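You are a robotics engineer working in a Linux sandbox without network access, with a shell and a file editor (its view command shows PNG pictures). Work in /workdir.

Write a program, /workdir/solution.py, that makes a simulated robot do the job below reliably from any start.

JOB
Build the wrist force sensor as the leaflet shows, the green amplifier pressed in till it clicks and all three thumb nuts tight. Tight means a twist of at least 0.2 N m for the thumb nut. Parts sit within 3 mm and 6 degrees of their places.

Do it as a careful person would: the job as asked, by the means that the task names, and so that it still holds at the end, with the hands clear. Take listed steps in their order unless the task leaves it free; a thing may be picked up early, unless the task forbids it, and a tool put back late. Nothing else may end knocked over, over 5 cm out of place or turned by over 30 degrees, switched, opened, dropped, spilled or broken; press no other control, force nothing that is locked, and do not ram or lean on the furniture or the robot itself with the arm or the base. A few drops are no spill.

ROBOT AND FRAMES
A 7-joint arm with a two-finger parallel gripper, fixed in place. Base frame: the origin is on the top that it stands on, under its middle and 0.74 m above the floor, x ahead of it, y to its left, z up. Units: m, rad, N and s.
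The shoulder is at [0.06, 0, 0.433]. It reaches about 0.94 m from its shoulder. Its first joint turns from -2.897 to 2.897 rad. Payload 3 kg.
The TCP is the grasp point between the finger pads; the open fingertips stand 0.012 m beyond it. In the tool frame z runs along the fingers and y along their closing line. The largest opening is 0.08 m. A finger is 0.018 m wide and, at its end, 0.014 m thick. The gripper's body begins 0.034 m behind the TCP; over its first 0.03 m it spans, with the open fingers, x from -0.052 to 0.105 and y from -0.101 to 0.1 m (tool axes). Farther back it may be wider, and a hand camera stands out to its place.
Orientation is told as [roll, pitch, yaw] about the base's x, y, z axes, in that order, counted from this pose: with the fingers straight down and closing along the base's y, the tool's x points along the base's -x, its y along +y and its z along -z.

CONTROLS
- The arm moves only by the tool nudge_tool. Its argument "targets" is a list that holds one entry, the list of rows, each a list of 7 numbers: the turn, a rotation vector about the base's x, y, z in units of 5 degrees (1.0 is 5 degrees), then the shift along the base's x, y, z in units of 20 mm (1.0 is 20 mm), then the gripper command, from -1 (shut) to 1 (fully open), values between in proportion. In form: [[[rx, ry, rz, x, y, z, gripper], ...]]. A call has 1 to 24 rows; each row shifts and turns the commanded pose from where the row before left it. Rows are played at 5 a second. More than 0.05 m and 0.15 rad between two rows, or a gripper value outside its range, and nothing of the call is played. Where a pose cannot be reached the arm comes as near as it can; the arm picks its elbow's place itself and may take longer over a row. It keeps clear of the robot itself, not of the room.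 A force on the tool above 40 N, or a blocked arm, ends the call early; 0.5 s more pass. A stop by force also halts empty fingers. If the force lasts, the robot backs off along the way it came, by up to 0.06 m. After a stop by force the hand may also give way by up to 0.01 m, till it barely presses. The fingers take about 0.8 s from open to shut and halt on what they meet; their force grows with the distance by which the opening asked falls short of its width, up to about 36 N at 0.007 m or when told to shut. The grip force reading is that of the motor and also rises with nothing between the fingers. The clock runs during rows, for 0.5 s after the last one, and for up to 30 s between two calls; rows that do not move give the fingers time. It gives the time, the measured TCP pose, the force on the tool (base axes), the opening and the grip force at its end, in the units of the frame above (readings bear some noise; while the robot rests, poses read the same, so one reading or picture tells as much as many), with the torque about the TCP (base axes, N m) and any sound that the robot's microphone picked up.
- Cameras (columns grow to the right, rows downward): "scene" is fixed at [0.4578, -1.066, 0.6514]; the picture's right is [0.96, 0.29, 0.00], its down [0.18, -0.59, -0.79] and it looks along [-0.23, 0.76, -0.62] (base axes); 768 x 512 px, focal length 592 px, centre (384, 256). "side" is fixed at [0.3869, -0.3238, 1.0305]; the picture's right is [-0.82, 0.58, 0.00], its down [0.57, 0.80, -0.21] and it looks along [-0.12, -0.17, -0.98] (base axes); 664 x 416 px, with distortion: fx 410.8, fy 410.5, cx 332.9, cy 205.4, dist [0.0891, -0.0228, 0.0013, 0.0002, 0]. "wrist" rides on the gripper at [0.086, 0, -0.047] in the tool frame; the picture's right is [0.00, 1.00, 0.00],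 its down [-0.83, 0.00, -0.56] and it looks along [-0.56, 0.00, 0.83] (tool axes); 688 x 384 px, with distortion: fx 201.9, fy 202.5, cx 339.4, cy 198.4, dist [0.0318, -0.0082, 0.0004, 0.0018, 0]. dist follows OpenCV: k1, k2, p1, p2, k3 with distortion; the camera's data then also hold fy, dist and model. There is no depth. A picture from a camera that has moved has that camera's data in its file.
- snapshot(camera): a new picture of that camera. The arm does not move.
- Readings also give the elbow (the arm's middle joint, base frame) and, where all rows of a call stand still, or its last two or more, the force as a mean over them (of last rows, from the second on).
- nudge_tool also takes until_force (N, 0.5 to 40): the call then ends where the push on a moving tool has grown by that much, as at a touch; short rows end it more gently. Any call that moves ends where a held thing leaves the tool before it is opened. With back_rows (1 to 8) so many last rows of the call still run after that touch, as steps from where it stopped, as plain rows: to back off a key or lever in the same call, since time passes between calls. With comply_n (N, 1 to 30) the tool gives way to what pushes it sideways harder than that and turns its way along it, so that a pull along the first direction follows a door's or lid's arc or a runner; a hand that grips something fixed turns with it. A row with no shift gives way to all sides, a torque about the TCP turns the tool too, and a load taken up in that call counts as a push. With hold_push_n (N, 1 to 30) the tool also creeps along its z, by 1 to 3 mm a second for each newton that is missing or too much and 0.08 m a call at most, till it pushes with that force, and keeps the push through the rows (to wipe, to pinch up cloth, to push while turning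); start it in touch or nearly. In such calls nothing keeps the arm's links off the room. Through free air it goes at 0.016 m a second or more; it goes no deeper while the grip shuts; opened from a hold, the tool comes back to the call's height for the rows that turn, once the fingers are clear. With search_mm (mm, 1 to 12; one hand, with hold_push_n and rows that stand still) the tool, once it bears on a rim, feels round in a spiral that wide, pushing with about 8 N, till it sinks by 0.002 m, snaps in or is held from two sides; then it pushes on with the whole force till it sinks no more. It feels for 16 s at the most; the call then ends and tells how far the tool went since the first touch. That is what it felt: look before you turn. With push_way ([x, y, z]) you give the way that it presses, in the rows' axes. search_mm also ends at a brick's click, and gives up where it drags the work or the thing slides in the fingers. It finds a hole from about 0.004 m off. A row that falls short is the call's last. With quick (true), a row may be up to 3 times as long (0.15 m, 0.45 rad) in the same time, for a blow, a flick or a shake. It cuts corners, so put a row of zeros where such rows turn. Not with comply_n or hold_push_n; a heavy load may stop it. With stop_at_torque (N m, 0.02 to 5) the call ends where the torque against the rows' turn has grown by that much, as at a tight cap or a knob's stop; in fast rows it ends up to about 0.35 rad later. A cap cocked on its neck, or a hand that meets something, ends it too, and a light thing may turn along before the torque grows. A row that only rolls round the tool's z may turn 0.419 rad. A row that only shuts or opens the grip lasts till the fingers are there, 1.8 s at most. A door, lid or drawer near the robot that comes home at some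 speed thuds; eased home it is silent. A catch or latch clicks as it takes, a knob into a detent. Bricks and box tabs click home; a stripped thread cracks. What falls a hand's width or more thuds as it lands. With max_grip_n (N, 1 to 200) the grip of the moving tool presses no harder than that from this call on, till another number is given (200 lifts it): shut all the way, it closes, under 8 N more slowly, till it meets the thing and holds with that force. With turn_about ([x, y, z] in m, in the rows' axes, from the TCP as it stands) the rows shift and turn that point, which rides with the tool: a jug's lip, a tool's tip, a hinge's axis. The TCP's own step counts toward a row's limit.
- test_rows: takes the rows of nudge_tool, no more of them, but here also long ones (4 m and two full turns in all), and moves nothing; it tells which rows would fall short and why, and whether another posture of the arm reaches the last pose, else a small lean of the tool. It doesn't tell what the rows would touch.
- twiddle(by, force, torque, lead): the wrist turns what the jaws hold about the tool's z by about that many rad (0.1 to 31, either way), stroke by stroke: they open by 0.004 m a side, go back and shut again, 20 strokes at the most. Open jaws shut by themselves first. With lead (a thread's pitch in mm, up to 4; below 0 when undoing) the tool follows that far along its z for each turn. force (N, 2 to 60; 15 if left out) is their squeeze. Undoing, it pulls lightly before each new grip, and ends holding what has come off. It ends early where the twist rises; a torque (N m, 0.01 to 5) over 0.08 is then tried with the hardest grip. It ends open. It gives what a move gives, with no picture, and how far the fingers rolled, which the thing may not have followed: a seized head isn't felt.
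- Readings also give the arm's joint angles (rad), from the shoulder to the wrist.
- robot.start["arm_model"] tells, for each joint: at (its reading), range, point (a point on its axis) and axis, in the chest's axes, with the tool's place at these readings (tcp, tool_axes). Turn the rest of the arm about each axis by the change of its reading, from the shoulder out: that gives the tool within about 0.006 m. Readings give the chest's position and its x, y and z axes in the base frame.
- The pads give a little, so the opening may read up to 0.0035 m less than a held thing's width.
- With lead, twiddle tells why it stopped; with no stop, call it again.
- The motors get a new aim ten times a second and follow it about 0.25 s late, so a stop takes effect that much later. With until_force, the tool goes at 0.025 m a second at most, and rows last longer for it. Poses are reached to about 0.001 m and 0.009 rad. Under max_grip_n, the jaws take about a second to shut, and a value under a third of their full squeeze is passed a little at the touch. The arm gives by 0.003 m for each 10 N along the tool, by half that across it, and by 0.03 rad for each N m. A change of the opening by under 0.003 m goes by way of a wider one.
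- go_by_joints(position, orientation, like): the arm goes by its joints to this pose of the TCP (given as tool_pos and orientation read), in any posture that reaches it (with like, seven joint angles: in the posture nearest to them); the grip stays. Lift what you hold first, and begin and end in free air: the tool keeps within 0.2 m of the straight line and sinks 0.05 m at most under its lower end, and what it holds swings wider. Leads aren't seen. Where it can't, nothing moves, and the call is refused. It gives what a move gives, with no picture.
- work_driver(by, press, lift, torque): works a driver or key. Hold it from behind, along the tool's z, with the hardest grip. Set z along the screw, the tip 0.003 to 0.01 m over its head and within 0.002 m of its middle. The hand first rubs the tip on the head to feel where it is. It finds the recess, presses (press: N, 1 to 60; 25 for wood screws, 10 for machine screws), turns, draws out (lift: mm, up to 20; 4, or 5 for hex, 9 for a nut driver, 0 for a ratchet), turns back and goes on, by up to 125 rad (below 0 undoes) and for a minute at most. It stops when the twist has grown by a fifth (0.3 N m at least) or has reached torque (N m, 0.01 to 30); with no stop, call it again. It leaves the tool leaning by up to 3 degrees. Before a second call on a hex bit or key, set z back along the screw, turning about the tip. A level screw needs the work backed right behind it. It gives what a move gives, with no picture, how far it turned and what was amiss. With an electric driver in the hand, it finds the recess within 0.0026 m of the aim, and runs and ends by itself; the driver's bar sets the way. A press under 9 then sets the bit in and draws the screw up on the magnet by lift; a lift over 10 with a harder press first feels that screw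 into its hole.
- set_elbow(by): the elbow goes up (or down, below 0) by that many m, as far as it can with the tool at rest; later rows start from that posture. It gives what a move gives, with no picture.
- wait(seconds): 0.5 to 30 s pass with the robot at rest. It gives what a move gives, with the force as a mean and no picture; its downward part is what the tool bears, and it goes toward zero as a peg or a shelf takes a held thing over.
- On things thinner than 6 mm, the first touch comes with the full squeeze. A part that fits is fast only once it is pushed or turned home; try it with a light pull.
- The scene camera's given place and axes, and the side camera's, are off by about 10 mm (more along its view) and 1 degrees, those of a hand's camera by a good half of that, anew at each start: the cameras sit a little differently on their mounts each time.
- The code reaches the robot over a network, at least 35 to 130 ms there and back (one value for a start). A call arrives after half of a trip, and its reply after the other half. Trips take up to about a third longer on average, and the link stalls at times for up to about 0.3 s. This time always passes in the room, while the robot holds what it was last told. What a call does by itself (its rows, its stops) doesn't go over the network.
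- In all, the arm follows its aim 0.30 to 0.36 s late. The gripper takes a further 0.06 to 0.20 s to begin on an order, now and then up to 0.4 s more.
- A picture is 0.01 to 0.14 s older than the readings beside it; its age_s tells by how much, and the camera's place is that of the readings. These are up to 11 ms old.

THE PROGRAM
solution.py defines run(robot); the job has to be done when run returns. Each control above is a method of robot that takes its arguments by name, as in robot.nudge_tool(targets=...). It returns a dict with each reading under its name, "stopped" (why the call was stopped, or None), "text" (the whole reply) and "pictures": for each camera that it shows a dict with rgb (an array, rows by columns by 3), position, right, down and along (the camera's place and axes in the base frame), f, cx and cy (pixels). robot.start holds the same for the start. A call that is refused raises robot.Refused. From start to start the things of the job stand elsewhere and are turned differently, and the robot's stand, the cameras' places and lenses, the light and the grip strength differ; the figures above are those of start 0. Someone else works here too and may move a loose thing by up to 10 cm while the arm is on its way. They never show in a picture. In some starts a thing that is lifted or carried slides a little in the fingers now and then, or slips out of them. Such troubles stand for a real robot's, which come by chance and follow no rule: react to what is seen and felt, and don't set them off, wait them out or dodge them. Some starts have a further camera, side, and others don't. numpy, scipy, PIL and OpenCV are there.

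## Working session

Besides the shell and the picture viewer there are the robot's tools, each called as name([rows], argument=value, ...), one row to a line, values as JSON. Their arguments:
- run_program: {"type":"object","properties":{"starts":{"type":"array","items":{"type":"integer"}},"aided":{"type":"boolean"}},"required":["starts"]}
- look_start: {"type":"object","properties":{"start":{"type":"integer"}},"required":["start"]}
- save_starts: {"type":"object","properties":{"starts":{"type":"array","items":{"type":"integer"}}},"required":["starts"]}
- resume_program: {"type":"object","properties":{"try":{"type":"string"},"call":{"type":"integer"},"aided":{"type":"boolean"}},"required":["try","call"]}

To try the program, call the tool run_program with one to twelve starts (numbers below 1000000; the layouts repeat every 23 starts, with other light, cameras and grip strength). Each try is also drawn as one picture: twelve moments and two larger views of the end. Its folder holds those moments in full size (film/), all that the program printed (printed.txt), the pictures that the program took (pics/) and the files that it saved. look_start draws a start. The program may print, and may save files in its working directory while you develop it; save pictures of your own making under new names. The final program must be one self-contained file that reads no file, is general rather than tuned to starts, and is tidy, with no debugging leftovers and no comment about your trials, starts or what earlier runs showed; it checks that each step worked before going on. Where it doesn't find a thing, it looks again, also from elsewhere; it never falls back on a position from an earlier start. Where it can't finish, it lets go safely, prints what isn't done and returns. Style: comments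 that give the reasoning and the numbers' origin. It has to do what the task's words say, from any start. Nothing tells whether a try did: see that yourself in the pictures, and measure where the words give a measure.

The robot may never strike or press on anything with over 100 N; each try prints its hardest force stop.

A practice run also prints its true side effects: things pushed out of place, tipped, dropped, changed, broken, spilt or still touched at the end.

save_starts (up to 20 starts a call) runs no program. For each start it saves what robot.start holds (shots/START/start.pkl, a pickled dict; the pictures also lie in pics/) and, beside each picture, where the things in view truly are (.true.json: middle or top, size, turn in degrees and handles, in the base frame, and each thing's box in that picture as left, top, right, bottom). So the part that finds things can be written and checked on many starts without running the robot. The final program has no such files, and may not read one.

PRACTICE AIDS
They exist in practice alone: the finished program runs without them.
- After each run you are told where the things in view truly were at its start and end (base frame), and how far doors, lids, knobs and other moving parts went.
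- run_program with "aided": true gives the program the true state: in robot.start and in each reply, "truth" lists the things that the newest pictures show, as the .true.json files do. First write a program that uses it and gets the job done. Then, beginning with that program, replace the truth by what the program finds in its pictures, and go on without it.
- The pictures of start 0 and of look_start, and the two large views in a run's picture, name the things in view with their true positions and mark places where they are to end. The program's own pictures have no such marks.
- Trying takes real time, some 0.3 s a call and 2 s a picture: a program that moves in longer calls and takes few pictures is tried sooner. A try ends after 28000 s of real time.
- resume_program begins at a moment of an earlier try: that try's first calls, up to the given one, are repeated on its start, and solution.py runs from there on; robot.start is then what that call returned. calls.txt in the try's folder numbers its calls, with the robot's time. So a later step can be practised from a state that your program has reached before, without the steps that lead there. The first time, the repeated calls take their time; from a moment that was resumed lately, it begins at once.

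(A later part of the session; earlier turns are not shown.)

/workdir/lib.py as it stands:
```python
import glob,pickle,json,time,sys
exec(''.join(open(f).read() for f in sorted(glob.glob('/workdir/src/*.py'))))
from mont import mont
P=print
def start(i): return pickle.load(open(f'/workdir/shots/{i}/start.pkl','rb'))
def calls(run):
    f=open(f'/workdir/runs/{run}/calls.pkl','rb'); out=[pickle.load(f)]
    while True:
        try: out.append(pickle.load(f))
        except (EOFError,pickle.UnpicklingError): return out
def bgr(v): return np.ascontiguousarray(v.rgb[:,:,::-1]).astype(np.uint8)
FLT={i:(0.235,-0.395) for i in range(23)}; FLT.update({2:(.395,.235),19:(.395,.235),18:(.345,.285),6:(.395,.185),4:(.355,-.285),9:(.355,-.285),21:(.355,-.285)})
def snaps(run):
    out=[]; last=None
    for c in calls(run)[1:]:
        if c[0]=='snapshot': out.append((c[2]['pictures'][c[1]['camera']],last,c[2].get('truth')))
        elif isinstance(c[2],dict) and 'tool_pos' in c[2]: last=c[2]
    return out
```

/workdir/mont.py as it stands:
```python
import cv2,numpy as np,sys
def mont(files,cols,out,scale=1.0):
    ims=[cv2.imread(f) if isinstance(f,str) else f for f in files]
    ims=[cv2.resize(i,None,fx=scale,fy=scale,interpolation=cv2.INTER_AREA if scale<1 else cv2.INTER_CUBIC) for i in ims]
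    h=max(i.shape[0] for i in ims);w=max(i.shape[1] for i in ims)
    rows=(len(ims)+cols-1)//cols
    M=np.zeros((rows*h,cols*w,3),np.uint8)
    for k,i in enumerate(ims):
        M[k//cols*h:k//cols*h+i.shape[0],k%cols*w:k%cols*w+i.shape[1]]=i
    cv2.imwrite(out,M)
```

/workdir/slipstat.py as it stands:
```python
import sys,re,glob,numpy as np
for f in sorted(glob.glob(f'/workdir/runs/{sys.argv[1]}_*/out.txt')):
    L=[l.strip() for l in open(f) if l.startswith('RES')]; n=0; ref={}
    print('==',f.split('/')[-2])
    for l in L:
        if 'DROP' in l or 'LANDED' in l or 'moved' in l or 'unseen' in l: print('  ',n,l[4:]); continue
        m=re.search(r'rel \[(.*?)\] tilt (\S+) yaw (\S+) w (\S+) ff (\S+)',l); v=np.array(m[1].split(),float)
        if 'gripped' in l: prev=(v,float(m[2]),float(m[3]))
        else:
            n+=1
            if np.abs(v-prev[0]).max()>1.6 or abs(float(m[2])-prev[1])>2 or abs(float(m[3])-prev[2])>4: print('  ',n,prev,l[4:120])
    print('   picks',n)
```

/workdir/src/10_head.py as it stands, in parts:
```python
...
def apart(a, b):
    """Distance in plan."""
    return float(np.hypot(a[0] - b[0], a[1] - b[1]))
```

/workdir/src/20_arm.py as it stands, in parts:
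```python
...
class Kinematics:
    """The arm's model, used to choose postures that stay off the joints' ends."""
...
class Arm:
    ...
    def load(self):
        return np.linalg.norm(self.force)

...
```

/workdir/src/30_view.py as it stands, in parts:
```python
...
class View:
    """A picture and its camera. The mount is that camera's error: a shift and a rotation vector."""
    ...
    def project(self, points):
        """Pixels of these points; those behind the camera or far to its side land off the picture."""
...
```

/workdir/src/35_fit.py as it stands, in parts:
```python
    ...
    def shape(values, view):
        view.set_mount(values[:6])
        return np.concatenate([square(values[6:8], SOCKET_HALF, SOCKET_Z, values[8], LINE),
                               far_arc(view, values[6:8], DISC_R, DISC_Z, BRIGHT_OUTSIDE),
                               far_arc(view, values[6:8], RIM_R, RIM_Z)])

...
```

run_program(starts=[8,10,12,1,3,4,5,9], aided=true)

```text
start 8: the program ran to its end; ended at 273 s after 195 calls; force stops 0; side effects: none; picture: runs/016_start8/film.png
truly, at the start (base frame, m): load cell middle [0.189, -0.227, 0.013], turned 10.0 degrees; load cap middle [0.343, -0.336, 0.006], turned 36.0 degrees; preload bush middle [0.122, -0.249, 0.008], turned 135.0 degrees; load cell middle [0.384, -0.245, 0.013], turned -2.0 degrees; load cap middle [0.345, -0.457, 0.006], turned -8.0 degrees; preload bush middle [0.417, -0.377, 0.008], turned -147.0 degrees; load cell middle [0.334, -0.169, 0.013], turned 34.0 degrees; load cap middle [0.294, -0.099, 0.006], turned -67.0 degrees; preload bush middle [0.141, -0.331, 0.008], turned 163.0 degrees; housing ring middle [0.346, -0.572, 0.015], turned 86.0 degrees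; tool plate middle [0.115, -0.56, 0.011], turned -34.0 degrees; amplifier module middle [0.251, -0.561, 0.008], turned 89.0 degrees; thumb nut middle [0.39, -0.307, 0.008], turned -112.0 degrees; thumb nut middle [0.355, -0.399, 0.008], turned 16.0 degrees; thumb nut middle [0.378, -0.022, 0.008], turned -123.0 degrees; sensor flange middle [0.235, -0.395, 0.039], turned 90.0 degrees
truly, at the end (base frame, m): load cell middle [0.189, -0.227, 0.013], turned 10.0 degrees; load cap middle [0.343, -0.336, 0.006], turned 36.0 degrees; preload bush middle [0.122, -0.249, 0.008], turned 135.0 degrees; load cell middle [0.383, -0.245, 0.013], turned -4.0 degrees; load cap middle [0.345, -0.457, 0.006], turned -8.0 degrees; preload bush middle [0.417, -0.377, 0.008], turned -147.0 degrees; load cell middle [0.353, -0.116, 0.013], turned 53.0 degrees; load cap middle [0.294, -0.099, 0.006], turned -67.0 degrees; preload bush middle [0.141, -0.331, 0.008], turned 163.0 degrees; housing ring middle [0.346, -0.572, 0.015], turned 86.0 degrees; tool plate middle [0.115, -0.56, 0.011], turned -34.0 degrees; amplifier module middle [0.251, -0.562, 0.008], turned 89.0 degrees; thumb nut middle [0.39, -0.307, 0.008], turned -112.0 degrees; thumb nut middle [0.355, -0.399, 0.008], turned 16.0 degrees; thumb nut middle [0.378, -0.022, 0.008], turned -123.0 degrees; sensor flange middle [0.235, -0.395, 0.039], turned 90.0 degrees

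start 10: the program ran to its end; ended at 156 s after 110 calls; force stops 1, the hardest at 40 N; side effects: none; picture: runs/016_start10/film.png
truly, at the start (base frame, m): load cell middle [0.086, -0.188, 0.013], turned 99.0 degrees; load cap middle [0.296, -0.282, 0.006], turned 5.0 degrees; preload bush middle [0.38, -0.293, 0.008], turned -156.0 degrees; load cell middle [0.367, -0.386, 0.013], turned 25.0 degrees; load cap middle [0.055, -0.309, 0.006], turned -163.0 degrees; preload bush middle [0.211, -0.202, 0.008], turned -7.0 degrees; load cell middle [0.34, -0.438, 0.013], turned -128.0 degrees; load cap middle [0.333, -0.321, 0.006], turned 4.0 degrees; preload bush middle [0.124, -0.238, 0.008], turned 145.0 degrees; housing ring middle [0.352, -0.548, 0.015], turned 84.0 degrees; tool plate middle [0.114, -0.636, 0.011], turned 100.0 degrees; amplifier module middle [0.138, -0.355, 0.008], turned 109.0 degrees; thumb nut middle [0.285, -0.188, 0.008], turned 60.0 degrees; thumb nut middle [0.295, -0.127, 0.008], turned -8.0 degrees; thumb nut middle [0.21, -0.281, 0.008], turned 70.0 degrees; sensor flange middle [0.235, -0.395, 0.039], turned 90.0 degrees
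truly, at the end (base frame, m): load cell middle [0.086, -0.188, 0.013], turned 99.0 degrees; load cap middle [0.296, -0.282, 0.006], turned 5.0 degrees; preload bush middle [0.379, -0.293, 0.008], turned -157.0 degrees; load cell middle [0.367, -0.386, 0.013], turned 25.0 degrees; load cap middle [0.007, -0.309, 0.006], turned -164.0 degrees; preload bush middle [0.211, -0.202, 0.008], turned -7.0 degrees; load cell middle [0.34, -0.438, 0.013], turned -128.0 degrees; load cap middle [0.333, -0.321, 0.006], turned 4.0 degrees; preload bush middle [0.124, -0.238, 0.008], turned 145.0 degrees; housing ring middle [0.352, -0.548, 0.015], turned 84.0 degrees; tool plate middle [0.114, -0.636, 0.011], turned 100.0 degrees; amplifier module middle [0.138, -0.355, 0.008], turned 109.0 degrees; thumb nut middle [0.285, -0.188, 0.008], turned 60.0 degrees; thumb nut middle [0.295, -0.127, 0.008], turned -8.0 degrees; thumb nut middle [0.21, -0.281, 0.008], turned 70.0 degrees; sensor flange middle [0.235, -0.395, 0.039], turned 90.0 degrees

start 12: the program ran to its end; ended at 406 s after 294 calls; force stops 0; side effects: none; picture: runs/016_start12/film.png
truly, at the start (base frame, m): load cell middle [0.088, -0.405, 0.013], turned -130.0 degrees; load cap middle [0.34, -0.135, 0.006], turned -78.0 degrees; preload bush middle [0.081, -0.308, 0.008], turned -107.0 degrees; load cell middle [0.294, -0.236, 0.013], turned 165.0 degrees; load cap middle [0.086, -0.204, 0.006], turned -53.0 degrees; preload bush middle [0.219, -0.207, 0.008], turned 24.0 degrees; load cell middle [0.367, -0.28, 0.013], turned -85.0 degrees; load cap middle [0.357, -0.328, 0.006], turned -122.0 degrees; preload bush middle [0.324, -0.087, 0.008], turned 19.0 degrees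; housing ring middle [0.31, -0.564, 0.015], turned 91.0 degrees; tool plate middle [0.134, -0.572, 0.011], turned 19.0 degrees; amplifier module middle [0.136, -0.456, 0.008], turned 72.0 degrees; thumb nut middle [0.133, -0.28, 0.008], turned 6.0 degrees; thumb nut middle [0.356, -0.4, 0.008], turned -131.0 degrees; thumb nut middle [0.374, -0.052, 0.008], turned 138.0 degrees; sensor flange middle [0.235, -0.395, 0.039], turned 90.0 degrees
truly, at the end (base frame, m): load cell middle [0.088, -0.406, 0.013], turned -131.0 degrees; load cap middle [0.341, -0.135, 0.006], turned -74.0 degrees; preload bush middle [0.081, -0.308, 0.008], turned -106.0 degrees; load cell middle [0.294, -0.236, 0.013], turned 165.0 degrees; load cap middle [0.086, -0.204, 0.006], turned -53.0 degrees; preload bush middle [0.219, -0.207, 0.008], turned 24.0 degrees; load cell middle [0.38, -0.265, 0.013], turned -77.0 degrees; load cap middle [0.357, -0.328, 0.006], turned -122.0 degrees; preload bush middle [0.324, -0.087, 0.008], turned 19.0 degrees; housing ring middle [0.31, -0.564, 0.015], turned 91.0 degrees; tool plate middle [0.134, -0.572, 0.011], turned 19.0 degrees; amplifier module middle [0.136, -0.456, 0.008], turned 72.0 degrees; thumb nut middle [0.133, -0.28, 0.008], turned 6.0 degrees; thumb nut middle [0.356, -0.4, 0.008], turned -131.0 degrees; thumb nut middle [0.374, -0.052, 0.008], turned 138.0 degrees; sensor flange middle [0.235, -0.395, 0.039], turned 90.0 degrees

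start 1: the program ran to its end; ended at 20 s after 11 calls; force stops 5, the hardest at 61 N; side effects: fs leaflet is still touched; picture: runs/016_start1/film.png
truly, at the start (base frame, m): load cell middle [0.069, -0.466, 0.013], turned 131.0 degrees; load cap middle [0.374, -0.488, 0.006], turned 167.0 degrees; preload bush middle [0.091, -0.239, 0.008], turned 160.0 degrees; load cell middle [0.168, -0.288, 0.013], turned -89.0 degrees; load cap middle [0.368, -0.353, 0.006], turned -90.0 degrees; preload bush middle [0.395, -0.305, 0.008], turned 157.0 degrees; load cell middle [0.336, -0.252, 0.013], turned 56.0 degrees; load cap middle [0.323, -0.099, 0.006], turned 138.0 degrees; preload bush middle [0.261, -0.09, 0.008], turned 166.0 degrees; housing ring middle [0.313, -0.593, 0.015], turned 76.0 degrees; tool plate middle [0.143, -0.569, 0.011], turned 175.0 degrees; amplifier module middle [0.267, -0.23, 0.008], turned 17.0 degrees; thumb nut middle [0.151, -0.208, 0.008], turned -142.0 degrees; thumb nut middle [0.355, -0.419, 0.008], turned -135.0 degrees; thumb nut middle [0.209, -0.174, 0.008], turned 60.0 degrees; force sensor leaflet middle [-0.084, -0.418, 0.133], turned 96.0 degrees
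truly, at the end (base frame, m): load cell middle [0.069, -0.466, 0.013], turned 131.0 degrees; load cap middle [0.374, -0.488, 0.006], turned 167.0 degrees; preload bush middle [0.091, -0.239, 0.008], turned 160.0 degrees; load cell middle [0.168, -0.288, 0.013], turned -89.0 degrees; load cap middle [0.368, -0.353, 0.006], turned -90.0 degrees; preload bush middle [0.395, -0.305, 0.008], turned 157.0 degrees; load cell middle [0.336, -0.252, 0.013], turned 56.0 degrees; load cap middle [0.323, -0.099, 0.006], turned 138.0 degrees; preload bush middle [0.261, -0.09, 0.008], turned 166.0 degrees; housing ring middle [0.313, -0.593, 0.015], turned 76.0 degrees; tool plate middle [0.143, -0.569, 0.011], turned 175.0 degrees; amplifier module middle [0.267, -0.23, 0.008], turned 17.0 degrees; thumb nut middle [0.151, -0.208, 0.008], turned -142.0 degrees; thumb nut middle [0.355, -0.419, 0.008], turned -135.0 degrees; thumb nut middle [0.209, -0.174, 0.008], turned 60.0 degrees; force sensor leaflet middle [-0.079, -0.417, 0.133], turned 95.0 degrees

start 3: the program ran to its end; ended at 708 s after 491 calls; force stops 0; side effects: none; picture: runs/016_start3/film.png
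truly, at the start (base frame, m): load cell middle [0.351, -0.314, 0.013], turned -174.0 degrees; load cap middle [0.329, -0.031, 0.006], turned -112.0 degrees; preload bush middle [0.354, -0.434, 0.008], turned 113.0 degrees; load cell middle [0.226, -0.191, 0.013], turned 28.0 degrees; load cap middle [0.375, -0.482, 0.006], turned 21.0 degrees; preload bush middle [0.297, -0.234, 0.008], turned -31.0 degrees; load cell middle [0.325, -0.168, 0.013], turned -87.0 degrees; load cap middle [0.195, -0.25, 0.006], turned -165.0 degrees; preload bush middle [0.164, -0.173, 0.008], turned 32.0 degrees; housing ring middle [0.345, -0.606, 0.015], turned 179.0 degrees; tool plate middle [0.169, -0.555, 0.011], turned 89.0 degrees; amplifier module middle [0.089, -0.408, 0.008], turned -2.0 degrees; thumb nut middle [0.425, -0.238, 0.008], turned -18.0 degrees; thumb nut middle [0.374, -0.142, 0.008], turned 149.0 degrees; thumb nut middle [0.288, -0.285, 0.008], turned -42.0 degrees; force sensor leaflet middle [-0.111, -0.383, 0.133], turned 93.0 degrees
truly, at the end (base frame, m): load cell middle [0.349, -0.217, 0.013], turned -168.0 degrees; load cap middle [0.329, -0.031, 0.006], turned -112.0 degrees; preload bush middle [0.353, -0.435, 0.008], turned 112.0 degrees; load cell middle [0.226, -0.191, 0.013], turned 28.0 degrees; load cap middle [0.375, -0.482, 0.006], turned 21.0 degrees; preload bush middle [0.297, -0.234, 0.008], turned -31.0 degrees; load cell middle [0.325, -0.168, 0.013], turned -87.0 degrees; load cap middle [0.195, -0.25, 0.006], turned -165.0 degrees; preload bush middle [0.164, -0.173, 0.008], turned 32.0 degrees; housing ring middle [0.345, -0.606, 0.015], turned 179.0 degrees; tool plate middle [0.169, -0.555, 0.011], turned 89.0 degrees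; amplifier module middle [0.088, -0.408, 0.008], turned -2.0 degrees; thumb nut middle [0.425, -0.238, 0.008], turned -18.0 degrees; thumb nut middle [0.374, -0.142, 0.008], turned 149.0 degrees; thumb nut middle [0.288, -0.285, 0.008], turned -42.0 degrees; sensor flange middle [0.235, -0.395, 0.039], turned 90.0 degrees

start 4: the program ran to its end; ended at 628 s after 436 calls; force stops 0; side effects: none; picture: runs/016_start4/film.png
truly, at the start (base frame, m): load cell middle [0.565, -0.369, 0.013], turned -72.0 degrees; load cap middle [0.37, -0.392, 0.006], turned -38.0 degrees; preload bush middle [0.31, -0.396, 0.008], turned -136.0 degrees; load cell middle [0.654, -0.264, 0.013], turned -162.0 degrees; load cap middle [0.542, -0.425, 0.006], turned 21.0 degrees; preload bush middle [0.559, -0.272, 0.008], turned 134.0 degrees; load cell middle [0.574, -0.173, 0.013], turned -52.0 degrees; load cap middle [0.363, -0.455, 0.006], turned -12.0 degrees; preload bush middle [0.466, -0.249, 0.008], turned -62.0 degrees; housing ring middle [0.188, -0.38, 0.015], turned 30.0 degrees; tool plate middle [0.192, -0.199, 0.011], turned 14.0 degrees; amplifier module middle [0.318, -0.165, 0.008], turned -51.0 degrees; thumb nut middle [0.451, -0.306, 0.008], turned 6.0 degrees; thumb nut middle [0.497, -0.431, 0.008], turned -61.0 degrees; thumb nut middle [0.418, -0.135, 0.008], turned 94.0 degrees; tennis ball middle [0.026, -0.269, 0.037], turned 1.0 degrees
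truly, at the end (base frame, m): load cell middle [0.565, -0.369, 0.013], turned -72.0 degrees; load cap middle [0.37, -0.392, 0.006], turned -38.0 degrees; preload bush middle [0.31, -0.396, 0.008], turned -136.0 degrees; load cell middle [0.672, -0.222, 0.013], turned -153.0 degrees; load cap middle [0.542, -0.425, 0.006], turned 21.0 degrees; preload bush middle [0.559, -0.273, 0.008], turned 134.0 degrees; load cell middle [0.573, -0.171, 0.013], turned -49.0 degrees; load cap middle [0.364, -0.454, 0.006], turned -11.0 degrees; preload bush middle [0.466, -0.249, 0.008], turned -62.0 degrees; housing ring middle [0.188, -0.38, 0.015], turned 30.0 degrees; tool plate middle [0.192, -0.199, 0.011], turned 14.0 degrees; amplifier module middle [0.319, -0.165, 0.008], turned -51.0 degrees; thumb nut middle [0.451, -0.306, 0.008], turned 6.0 degrees; thumb nut middle [0.497, -0.431, 0.008], turned -61.0 degrees; thumb nut middle [0.419, -0.135, 0.008], turned 95.0 degrees; sensor flange middle [0.355, -0.285, 0.039], turned 0.0 degrees

start 5: the program ran to its end; ended at 632 s after 444 calls; force stops 0; side effects: none; picture: runs/016_start5/film.png
truly, at the start (base frame, m): load cell middle [0.084, -0.347, 0.013], turned 106.0 degrees; load cap middle [0.341, -0.141, 0.006], turned -76.0 degrees; preload bush middle [0.348, -0.243, 0.008], turned 169.0 degrees; load cell middle [0.179, -0.24, 0.013], turned 143.0 degrees; load cap middle [0.412, -0.147, 0.006], turned -165.0 degrees; preload bush middle [0.273, -0.292, 0.008], turned -108.0 degrees; load cell middle [0.289, -0.035, 0.013], turned 44.0 degrees; load cap middle [0.405, -0.202, 0.006], turned -68.0 degrees; preload bush middle [0.065, -0.254, 0.008], turned -90.0 degrees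; housing ring middle [0.333, -0.542, 0.015], turned 89.0 degrees; tool plate middle [0.129, -0.558, 0.011], turned -5.0 degrees; amplifier module middle [0.134, -0.309, 0.008], turned 50.0 degrees; thumb nut middle [0.359, -0.397, 0.008], turned -134.0 degrees; thumb nut middle [0.241, -0.205, 0.008], turned -59.0 degrees; thumb nut middle [0.37, -0.307, 0.008], turned 158.0 degrees; force sensor leaflet middle [-0.085, -0.466, 0.133], turned 95.0 degrees
truly, at the end (base frame, m): load cell middle [0.084, -0.346, 0.013], turned 110.0 degrees; load cap middle [0.341, -0.142, 0.006], turned -76.0 degrees; preload bush middle [0.348, -0.243, 0.008], turned 169.0 degrees; load cell middle [0.179, -0.24, 0.013], turned 143.0 degrees; load cap middle [0.412, -0.147, 0.006], turned -165.0 degrees; preload bush middle [0.273, -0.292, 0.008], turned -108.0 degrees; load cell middle [0.289, -0.035, 0.013], turned 44.0 degrees; load cap middle [0.404, -0.204, 0.006], turned -66.0 degrees; preload bush middle [0.065, -0.254, 0.008], turned -90.0 degrees; housing ring middle [0.333, -0.542, 0.015], turned 89.0 degrees; tool plate middle [0.129, -0.558, 0.011], turned -5.0 degrees; amplifier module middle [0.134, -0.309, 0.008], turned 50.0 degrees; thumb nut middle [0.359, -0.397, 0.008], turned -134.0 degrees; thumb nut middle [0.241, -0.205, 0.008], turned -59.0 degrees; thumb nut middle [0.37, -0.307, 0.008], turned 158.0 degrees; sensor flange middle [0.235, -0.395, 0.039], turned 90.0 degrees

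start 9: the program ran to its end; ended at 542 s after 383 calls; force stops 0; side effects: none; picture: runs/016_start9/film.png
truly, at the start (base frame, m): load cell middle [0.486, -0.362, 0.013], turned -166.0 degrees; load cap middle [0.58, -0.444, 0.006], turned 37.0 degrees; preload bush middle [0.506, -0.461, 0.008], turned 56.0 degrees; load cell middle [0.588, -0.346, 0.013], turned -94.0 degrees; load cap middle [0.505, -0.226, 0.006], turned 171.0 degrees; preload bush middle [0.438, -0.389, 0.008], turned -86.0 degrees; load cell middle [0.359, -0.426, 0.013], turned 51.0 degrees; load cap middle [0.393, -0.182, 0.006], turned 153.0 degrees; preload bush middle [0.45, -0.19, 0.008], turned -11.0 degrees; housing ring middle [0.174, -0.378, 0.015], turned -11.0 degrees; tool plate middle [0.178, -0.217, 0.011], turned -75.0 degrees; amplifier module middle [0.32, -0.092, 0.008], turned 74.0 degrees; thumb nut middle [0.693, -0.307, 0.008], turned 133.0 degrees; thumb nut middle [0.497, -0.102, 0.008], turned 179.0 degrees; thumb nut middle [0.64, -0.38, 0.008], turned -161.0 degrees; force sensor leaflet middle [0.448, 0.054, 0.133], turned -2.0 degrees
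truly, at the end (base frame, m): load cell middle [0.477, -0.277, 0.013], turned -167.0 degrees; load cap middle [0.58, -0.444, 0.006], turned 39.0 degrees; preload bush middle [0.506, -0.461, 0.008], turned 56.0 degrees; load cell middle [0.588, -0.346, 0.013], turned -100.0 degrees; load cap middle [0.505, -0.226, 0.006], turned 173.0 degrees; preload bush middle [0.438, -0.389, 0.008], turned -86.0 degrees; load cell middle [0.359, -0.426, 0.013], turned 51.0 degrees; load cap middle [0.393, -0.182, 0.006], turned 153.0 degrees; preload bush middle [0.45, -0.19, 0.008], turned -11.0 degrees; housing ring middle [0.174, -0.378, 0.015], turned -11.0 degrees; tool plate middle [0.178, -0.217, 0.011], turned -75.0 degrees; amplifier module middle [0.32, -0.092, 0.008], turned 74.0 degrees; thumb nut middle [0.693, -0.307, 0.008], turned 133.0 degrees; thumb nut middle [0.497, -0.102, 0.008], turned 179.0 degrees; thumb nut middle [0.64, -0.38, 0.008], turned -161.0 degrees; sensor flange middle [0.355, -0.285, 0.039], turned 0.0 degrees
```

```bash
cd /workdir; python slipstat.py 016
```

```text
== 016_start1
   picks 0
== 016_start10
   1 (array([-0.8, -0.7, 26.7]), 0.0, -163.0) carried6 load cap t 25.1 rel [ 0.2 -0.8 44.6] tilt 0 yaw -163 w 0.1 ff 26.3 at [0.055, -0.309, 0.006] [0.0, 0.012]
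   3 DROP 200 load cap 9.5 [  54. -308.   50.] [  55. -309.   15.]
   3 LANDED load cap t 79.0 rel [ 45.9  -1.2 128.4] tilt 0 yaw -164 w 30.2 ff 0.0 at [0.007, -0.309, 0.006] [0.0, 0.012]
   6 (array([0.7, 0.4, 7.8]), 0.0, -156.0) carried6 preload bush t 133.4 rel [ 0.6 -0.1  9.6] tilt 0 yaw -156 w 18.3 ff 7.1 at [0.379, -0.293, 0.041] [0.034, 0
   picks 7
== 016_start12
   11 (array([-0.3,  0.3,  7. ]), 0.0, -115.0) carried200 preload bush t 208.5 rel [-0.2  0.1  8.3] tilt 3 yaw -106 w 18.6 ff 29.2 at [0.082, -0.307, 0.044] [0.035
   12 (array([-0.3,  0.3,  7. ]), 0.0, -115.0) carried6 preload bush t 224.8 rel [-1.4 -0.4  9.5] tilt 0 yaw -106 w 18.9 ff 7.9 at [0.083, -0.309, 0.042] [0.035, 0
   20 DROP 200 load cell 3.6 [ 419. -222.   65.] [ 367. -280.   30.]
   20 LANDED load cell t 405.4 rel [ 38.7 -43.9 121.8] tilt 0 yaw -77 w 30.0 ff 0.2 at [0.38, -0.265, 0.013] [0.0, 0.025]
   picks 20
== 016_start3
   15 (array([ 0.5, -0.2,  7.8]), 0.0, -8.0) carried200 preload bush t 290.8 rel [ 0.4 -0.   9.4] tilt 0 yaw -8 w 19.2 ff 22.4 at [0.352, -0.434, 0.042] [0.035, 
   28 (array([-0.3, -0.5,  8.9]), 0.0, 177.0) carried6 thumb nut t 547.4 rel [-1.6  0.6 10.6] tilt 0 yaw 176 w 25.6 ff 6.4 at [0.423, -0.238, 0.044] [0.036, 0.052
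   29 (array([ 47.2, -86.5,  15.1]), 0.0, -18.0) carried200 load cell t 578.9 rel [ 46.7 -85.4  53.6] tilt 0 yaw -18 w 0.1 ff 16.8 at [0.349, -0.217, 0.013] [0.0, 0.
   30 (array([ 46.3, -84.9,  16.8]), 0.0, -18.0) carried6 load cell t 595.3 rel [ 46.1 -85.7  51.9] tilt 0 yaw -18 w 0.0 ff 0.0 at [0.349, -0.217, 0.013] [0.0, 0.025
   31 (array([ 46.3, -84.9,  16.8]), 0.0, -18.0) carried200 load cell t 611.2 rel [ 47.7 -84.9  50.7] tilt 0 yaw -18 w 0.2 ff 16.4 at [0.349, -0.217, 0.013] [0.0, 0.
   32 (array([ 46.3, -84.9,  16.8]), 0.0, -18.0) carried6 load cell t 627.6 rel [ 47.1 -85.7  52.2] tilt 0 yaw -18 w 0.0 ff 0.1 at [0.349, -0.217, 0.013] [0.0, 0.025
   picks 36
== 016_start4
   4 (array([-0.7,  0.3, 12.6]), 0.0, 0.0) carried200 amplifier t 77.7 rel [-0.   0.6 14.3] tilt 0 yaw 0 w 20.7 ff 43.4 at [0.318, -0.163, 0.044] [0.036, 0.052
   12 (array([-0.1, -0.4,  7.5]), 0.0, 179.0) carried200 preload bush t 238.0 rel [-0.2  0.6  9.4] tilt 0 yaw 179 w 19.0 ff 42.9 at [0.559, -0.271, 0.042] [0.035,
   15 DROP 200 load cell 3.5 [ 686. -190.   65.] [ 654. -264.   30.]
   15 LANDED load cell t 312.1 rel [-12.7 -29.7 121.8] tilt 0 yaw -108 w 29.9 ff 0.0 at [0.672, -0.222, 0.013] [0.0, 0.025]
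   24 (array([ 0.7,  0.1, 17.3]), 0.0, 4.0) carried6 load cell t 489.8 rel [ 0.3 -0.4 18.1] tilt 0 yaw 9 w 7.5 ff 5.1 at [0.573, -0.173, 0.045] [0.033, 0.058]
   29 (array([ 0.5, -0.5,  8.5]), 0.0, 48.0) carried200 load cap t 586.8 rel [ 0.1  0.3 12. ] tilt 5 yaw 49 w 16.5 ff 42.3 at [0.363, -0.454, 0.037] [0.03, 0.044
   picks 31
== 016_start5
   3 (array([-0.5,  0.1, 12.6]), 0.0, 90.0) carried6 amplifier t 58.8 rel [ 0.1  0.4 14.4] tilt 0 yaw 90 w 21.5 ff 7.0 at [0.133, -0.307, 0.043] [0.035, 0.051]
   16 (array([ 2.8,  0.1, 17.6]), 0.0, 153.0) carried200 load cell t 312.9 rel [ 2.3  0.1 18.7] tilt 0 yaw 160 w 6.4 ff 40.9 at [0.083, -0.346, 0.048] [0.035, 0.0
   32 (array([-1.6,  0.4,  8.7]), 0.0, 68.0) carried200 load cap t 626.8 rel [-1.8  0.4 10.6] tilt 0 yaw 69 w 16.3 ff 40.7 at [0.404, -0.204, 0.04] [0.034, 0.046
   picks 32
== 016_start8
   5 DROP 200 load cell 3.6 [ 376. -102.   64.] [ 334. -169.   30.]
   5 LANDED load cell t 117.0 rel [ 13.7  23.8 120.5] tilt 0 yaw -37 w 30.1 ff 0.1 at [0.353, -0.116, 0.013] [0.0, 0.025]
   picks 13
== 016_start9
   1 (array([-13.1,  84.4,  17.8]), 0.0, 178.0) carried200 load cell t 24.3 rel [-14.4  83.4  54. ] tilt 0 yaw 178 w 0.2 ff 29.5 at [0.477, -0.277, 0.013] [0.0, 0.0
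   2 (array([-13.2,  84.9,  17.2]), 0.0, 178.0) carried6 load cell t 40.5 rel [-14.6  83.8  52.5] tilt 0 yaw 178 w 0.2 ff 7.6 at [0.477, -0.277, 0.013] [0.0, 0.025]
   3 (array([-13.2,  84.9,  17.2]), 0.0, 178.0) carried200 load cell t 56.5 rel [-12.3  85.2  52.8] tilt 0 yaw 178 w 0.0 ff 32.0 at [0.477, -0.277, 0.013] [0.0, 0.0
   4 (array([-13.2,  84.9,  17.2]), 0.0, 178.0) carried6 load cell t 73.0 rel [-12.8  83.1  52.9] tilt 0 yaw 178 w 0.0 ff 11.8 at [0.477, -0.277, 0.013] [0.0, 0.025
   11 (array([0.1, 0.5, 7.3]), 0.0, 94.0) carried200 preload bush t 206.9 rel [-0.1  0.1  9.5] tilt 0 yaw 94 w 19.1 ff 41.0 at [0.448, -0.189, 0.043] [0.035, 
   12 (array([0.1, 0.5, 7.3]), 0.0, 94.0) carried6 preload bush t 223.7 rel [0.3 0.2 9.3] tilt 0 yaw 94 w 19.7 ff 4.8 at [0.45, -0.19, 0.043] [0.035, 0.05]
   12 moved load cell
   21 (array([ 0.7, -0.3, 17.8]), 0.0, 116.0) carried200 load cell t 414.9 rel [ 0.8  0.7 18.6] tilt 0 yaw 110 w 6.5 ff 40.6 at [0.59, -0.347, 0.045] [0.032, 0.05
   picks 28
```

```bash
cd /workdir; python - <<'E'
from lib import *
ims=[]
for run in ('015_start8','015_start10','015_start12'):
    for p,r,t in snaps(run):
        if p['rgb'].shape[1]!=688 or r is None or abs(r['gripper_width']-0.03)>0.0006 or r['tool_pos'][2]<0.13: continue
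        T=t['things'] if isinstance(t,dict) else t
        for x in T:
            if x['tilt']>20 and apart(x['centre'],r['tool_pos'])<0.07:
                v=View(p); u,w=v.project(np.array(x['centre'])).astype(int); print(run,x)
                ims.append(cv2.resize(bgr(v)[max(0,w-35):w+35,u-35:u+35],(420,420),interpolation=cv2.INTER_CUBIC))
S=snaps('014_start31')
for i in (24,45,10,108): ims.append(cv2.resize(bgr(View(S[i][0]))[235:335,280:380],(420,420),interpolation=cv2.INTER_CUBIC))
mont(ims,4,'v/a.png')
K=Kinematics(start(8)); print(K.low,K.high)
E
```

```text
015_start8 {'name': 'thumb nut', 'centre': [0.359, -0.355, 0.008], 'size': [0.026, 0.026, 0.016], 'yaw': 35.0, 'tilt': 180, 'foot_top_z': [0.0, 0.016]}
015_start10 {'name': 'load cell', 'centre': [0.319, -0.421, 0.012], 'size': [0.025, 0.025, 0.025], 'yaw': -126.0, 'tilt': 90, 'foot_top_z': [-0.002, 0.027]}
015_start12 {'name': 'load cap', 'centre': [0.365, -0.33, 0.009], 'size': [0.018, 0.018, 0.012], 'yaw': -113.0, 'tilt': 90, 'foot_top_z': [-0.002, 0.02]}
[-2.86234 -1.72788 -2.86234  0.10472 -2.86234 -0.57596 -3.64774] [2.86234 1.72788 2.86234 3.03687 2.86234 3.12414 2.07694]
```

View /workdir/v/a.png

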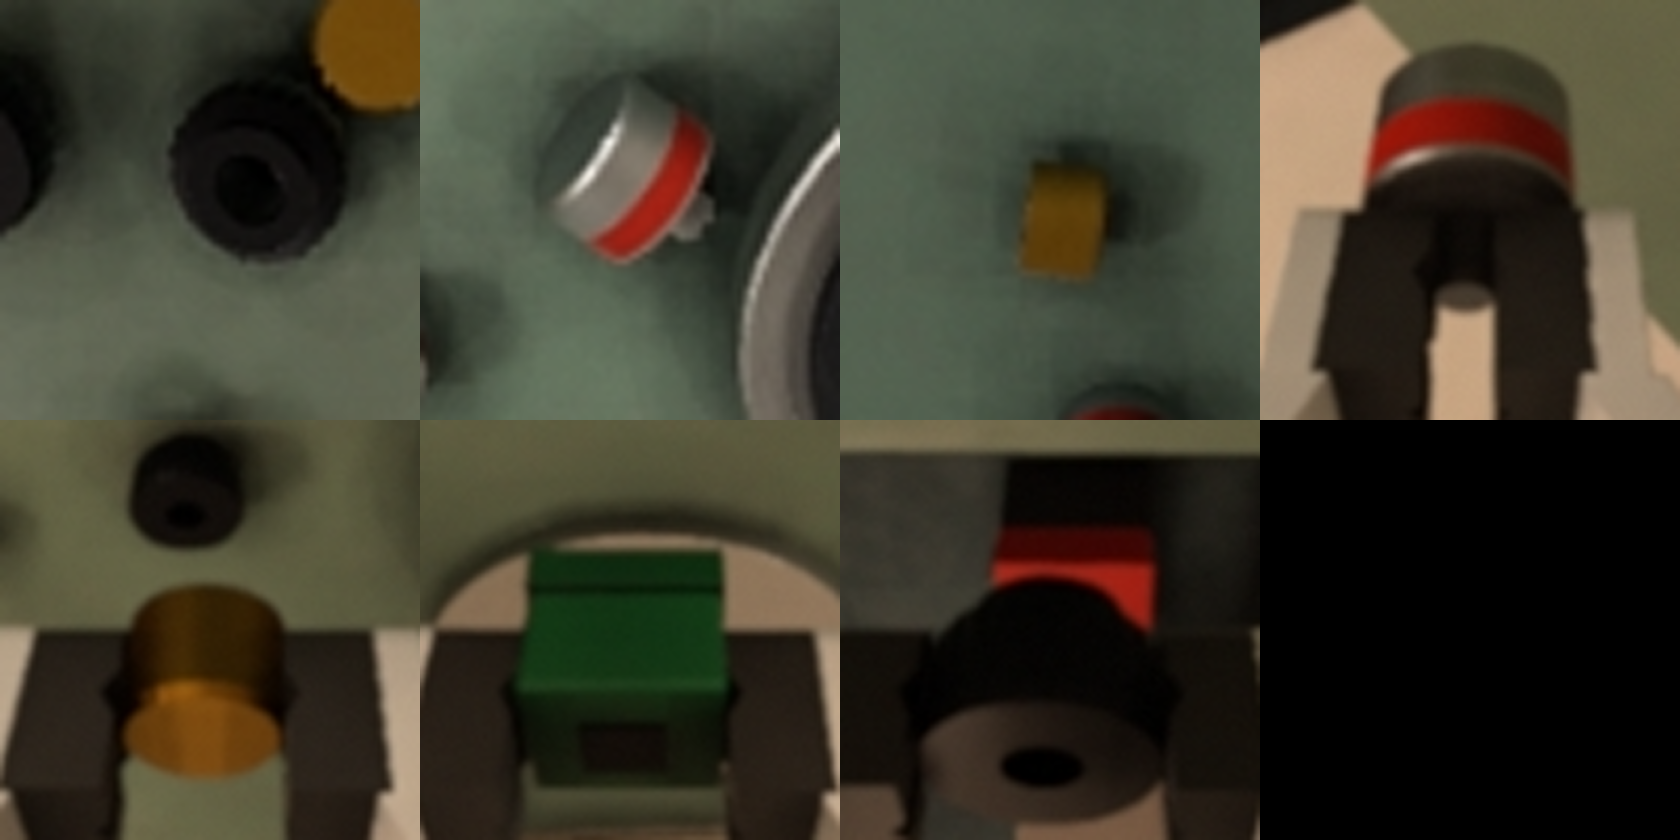

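```bash
cd /workdir; cp -r src src_v1; cat t12.py | head -40; python - <<'E'
from lib import *
C=pickle.load(open('cal.pkl','rb')); print(type(C), list(C.keys()) if isinstance(C,dict) else len(C)); k=list(C)[0]; print(C[k] if len(str(C[k]))<600 else str(C[k])[:600])
E
```

```text
from lib import *
K=Kinematics(start(0))
for r in (0.17,0.2,0.24,0.28,0.3):
  for d in (-130,-60,30,60,150,200,225):
    R=attitude((d-60)*DEG); xy=SHOULDER+r*heading(-60*DEG)
    q=K.posture((point(xy,0.095),point(xy,0.015)),R)
    if q is None: print(r,d,'none'); continue
    if not rolled(q): print(r,d,'plain'); continue
    u=K.unrolled(q); L=[u]+list(K.legs(u,q)); S=[]
    for a,b in zip(L,L[1:]):
        for s in np.linspace(0,1,8):
            p,A,_=K.forward(a+s*(b-a)); S.append([p[2],np.degrees(np.arccos(-A[2,2])),polar(p)[0],(polar(p)[1]+60*DEG)*polar(p)[0],np.degrees(wrap(yaw_and_lean(A)[0]-(d-60)*DEG))])
    S=np.array(S); print(r,d,np.round(q,1),'z %.3f-%.3f tilt %.0f rmin %.3f side %.3f yaw %.0f'%(S[:,0].min(),S[:,0].max(),S[:,1].max(),S[:,2].min(),abs(S[:,3]).max(),abs(S[:,4]).max()),len(L)-1,round(min(K.margin(x) for x in L),2))
<class 'dict'> [1, 4, 6, 14, 19, 21]
(array([ 0.23565693, -0.39513851]), np.float64(-0.015520723252084938), array([-0.00645241,  0.00033052,  0.00613374,  0.00457041, -0.00591026,
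        0.00202259]))
```

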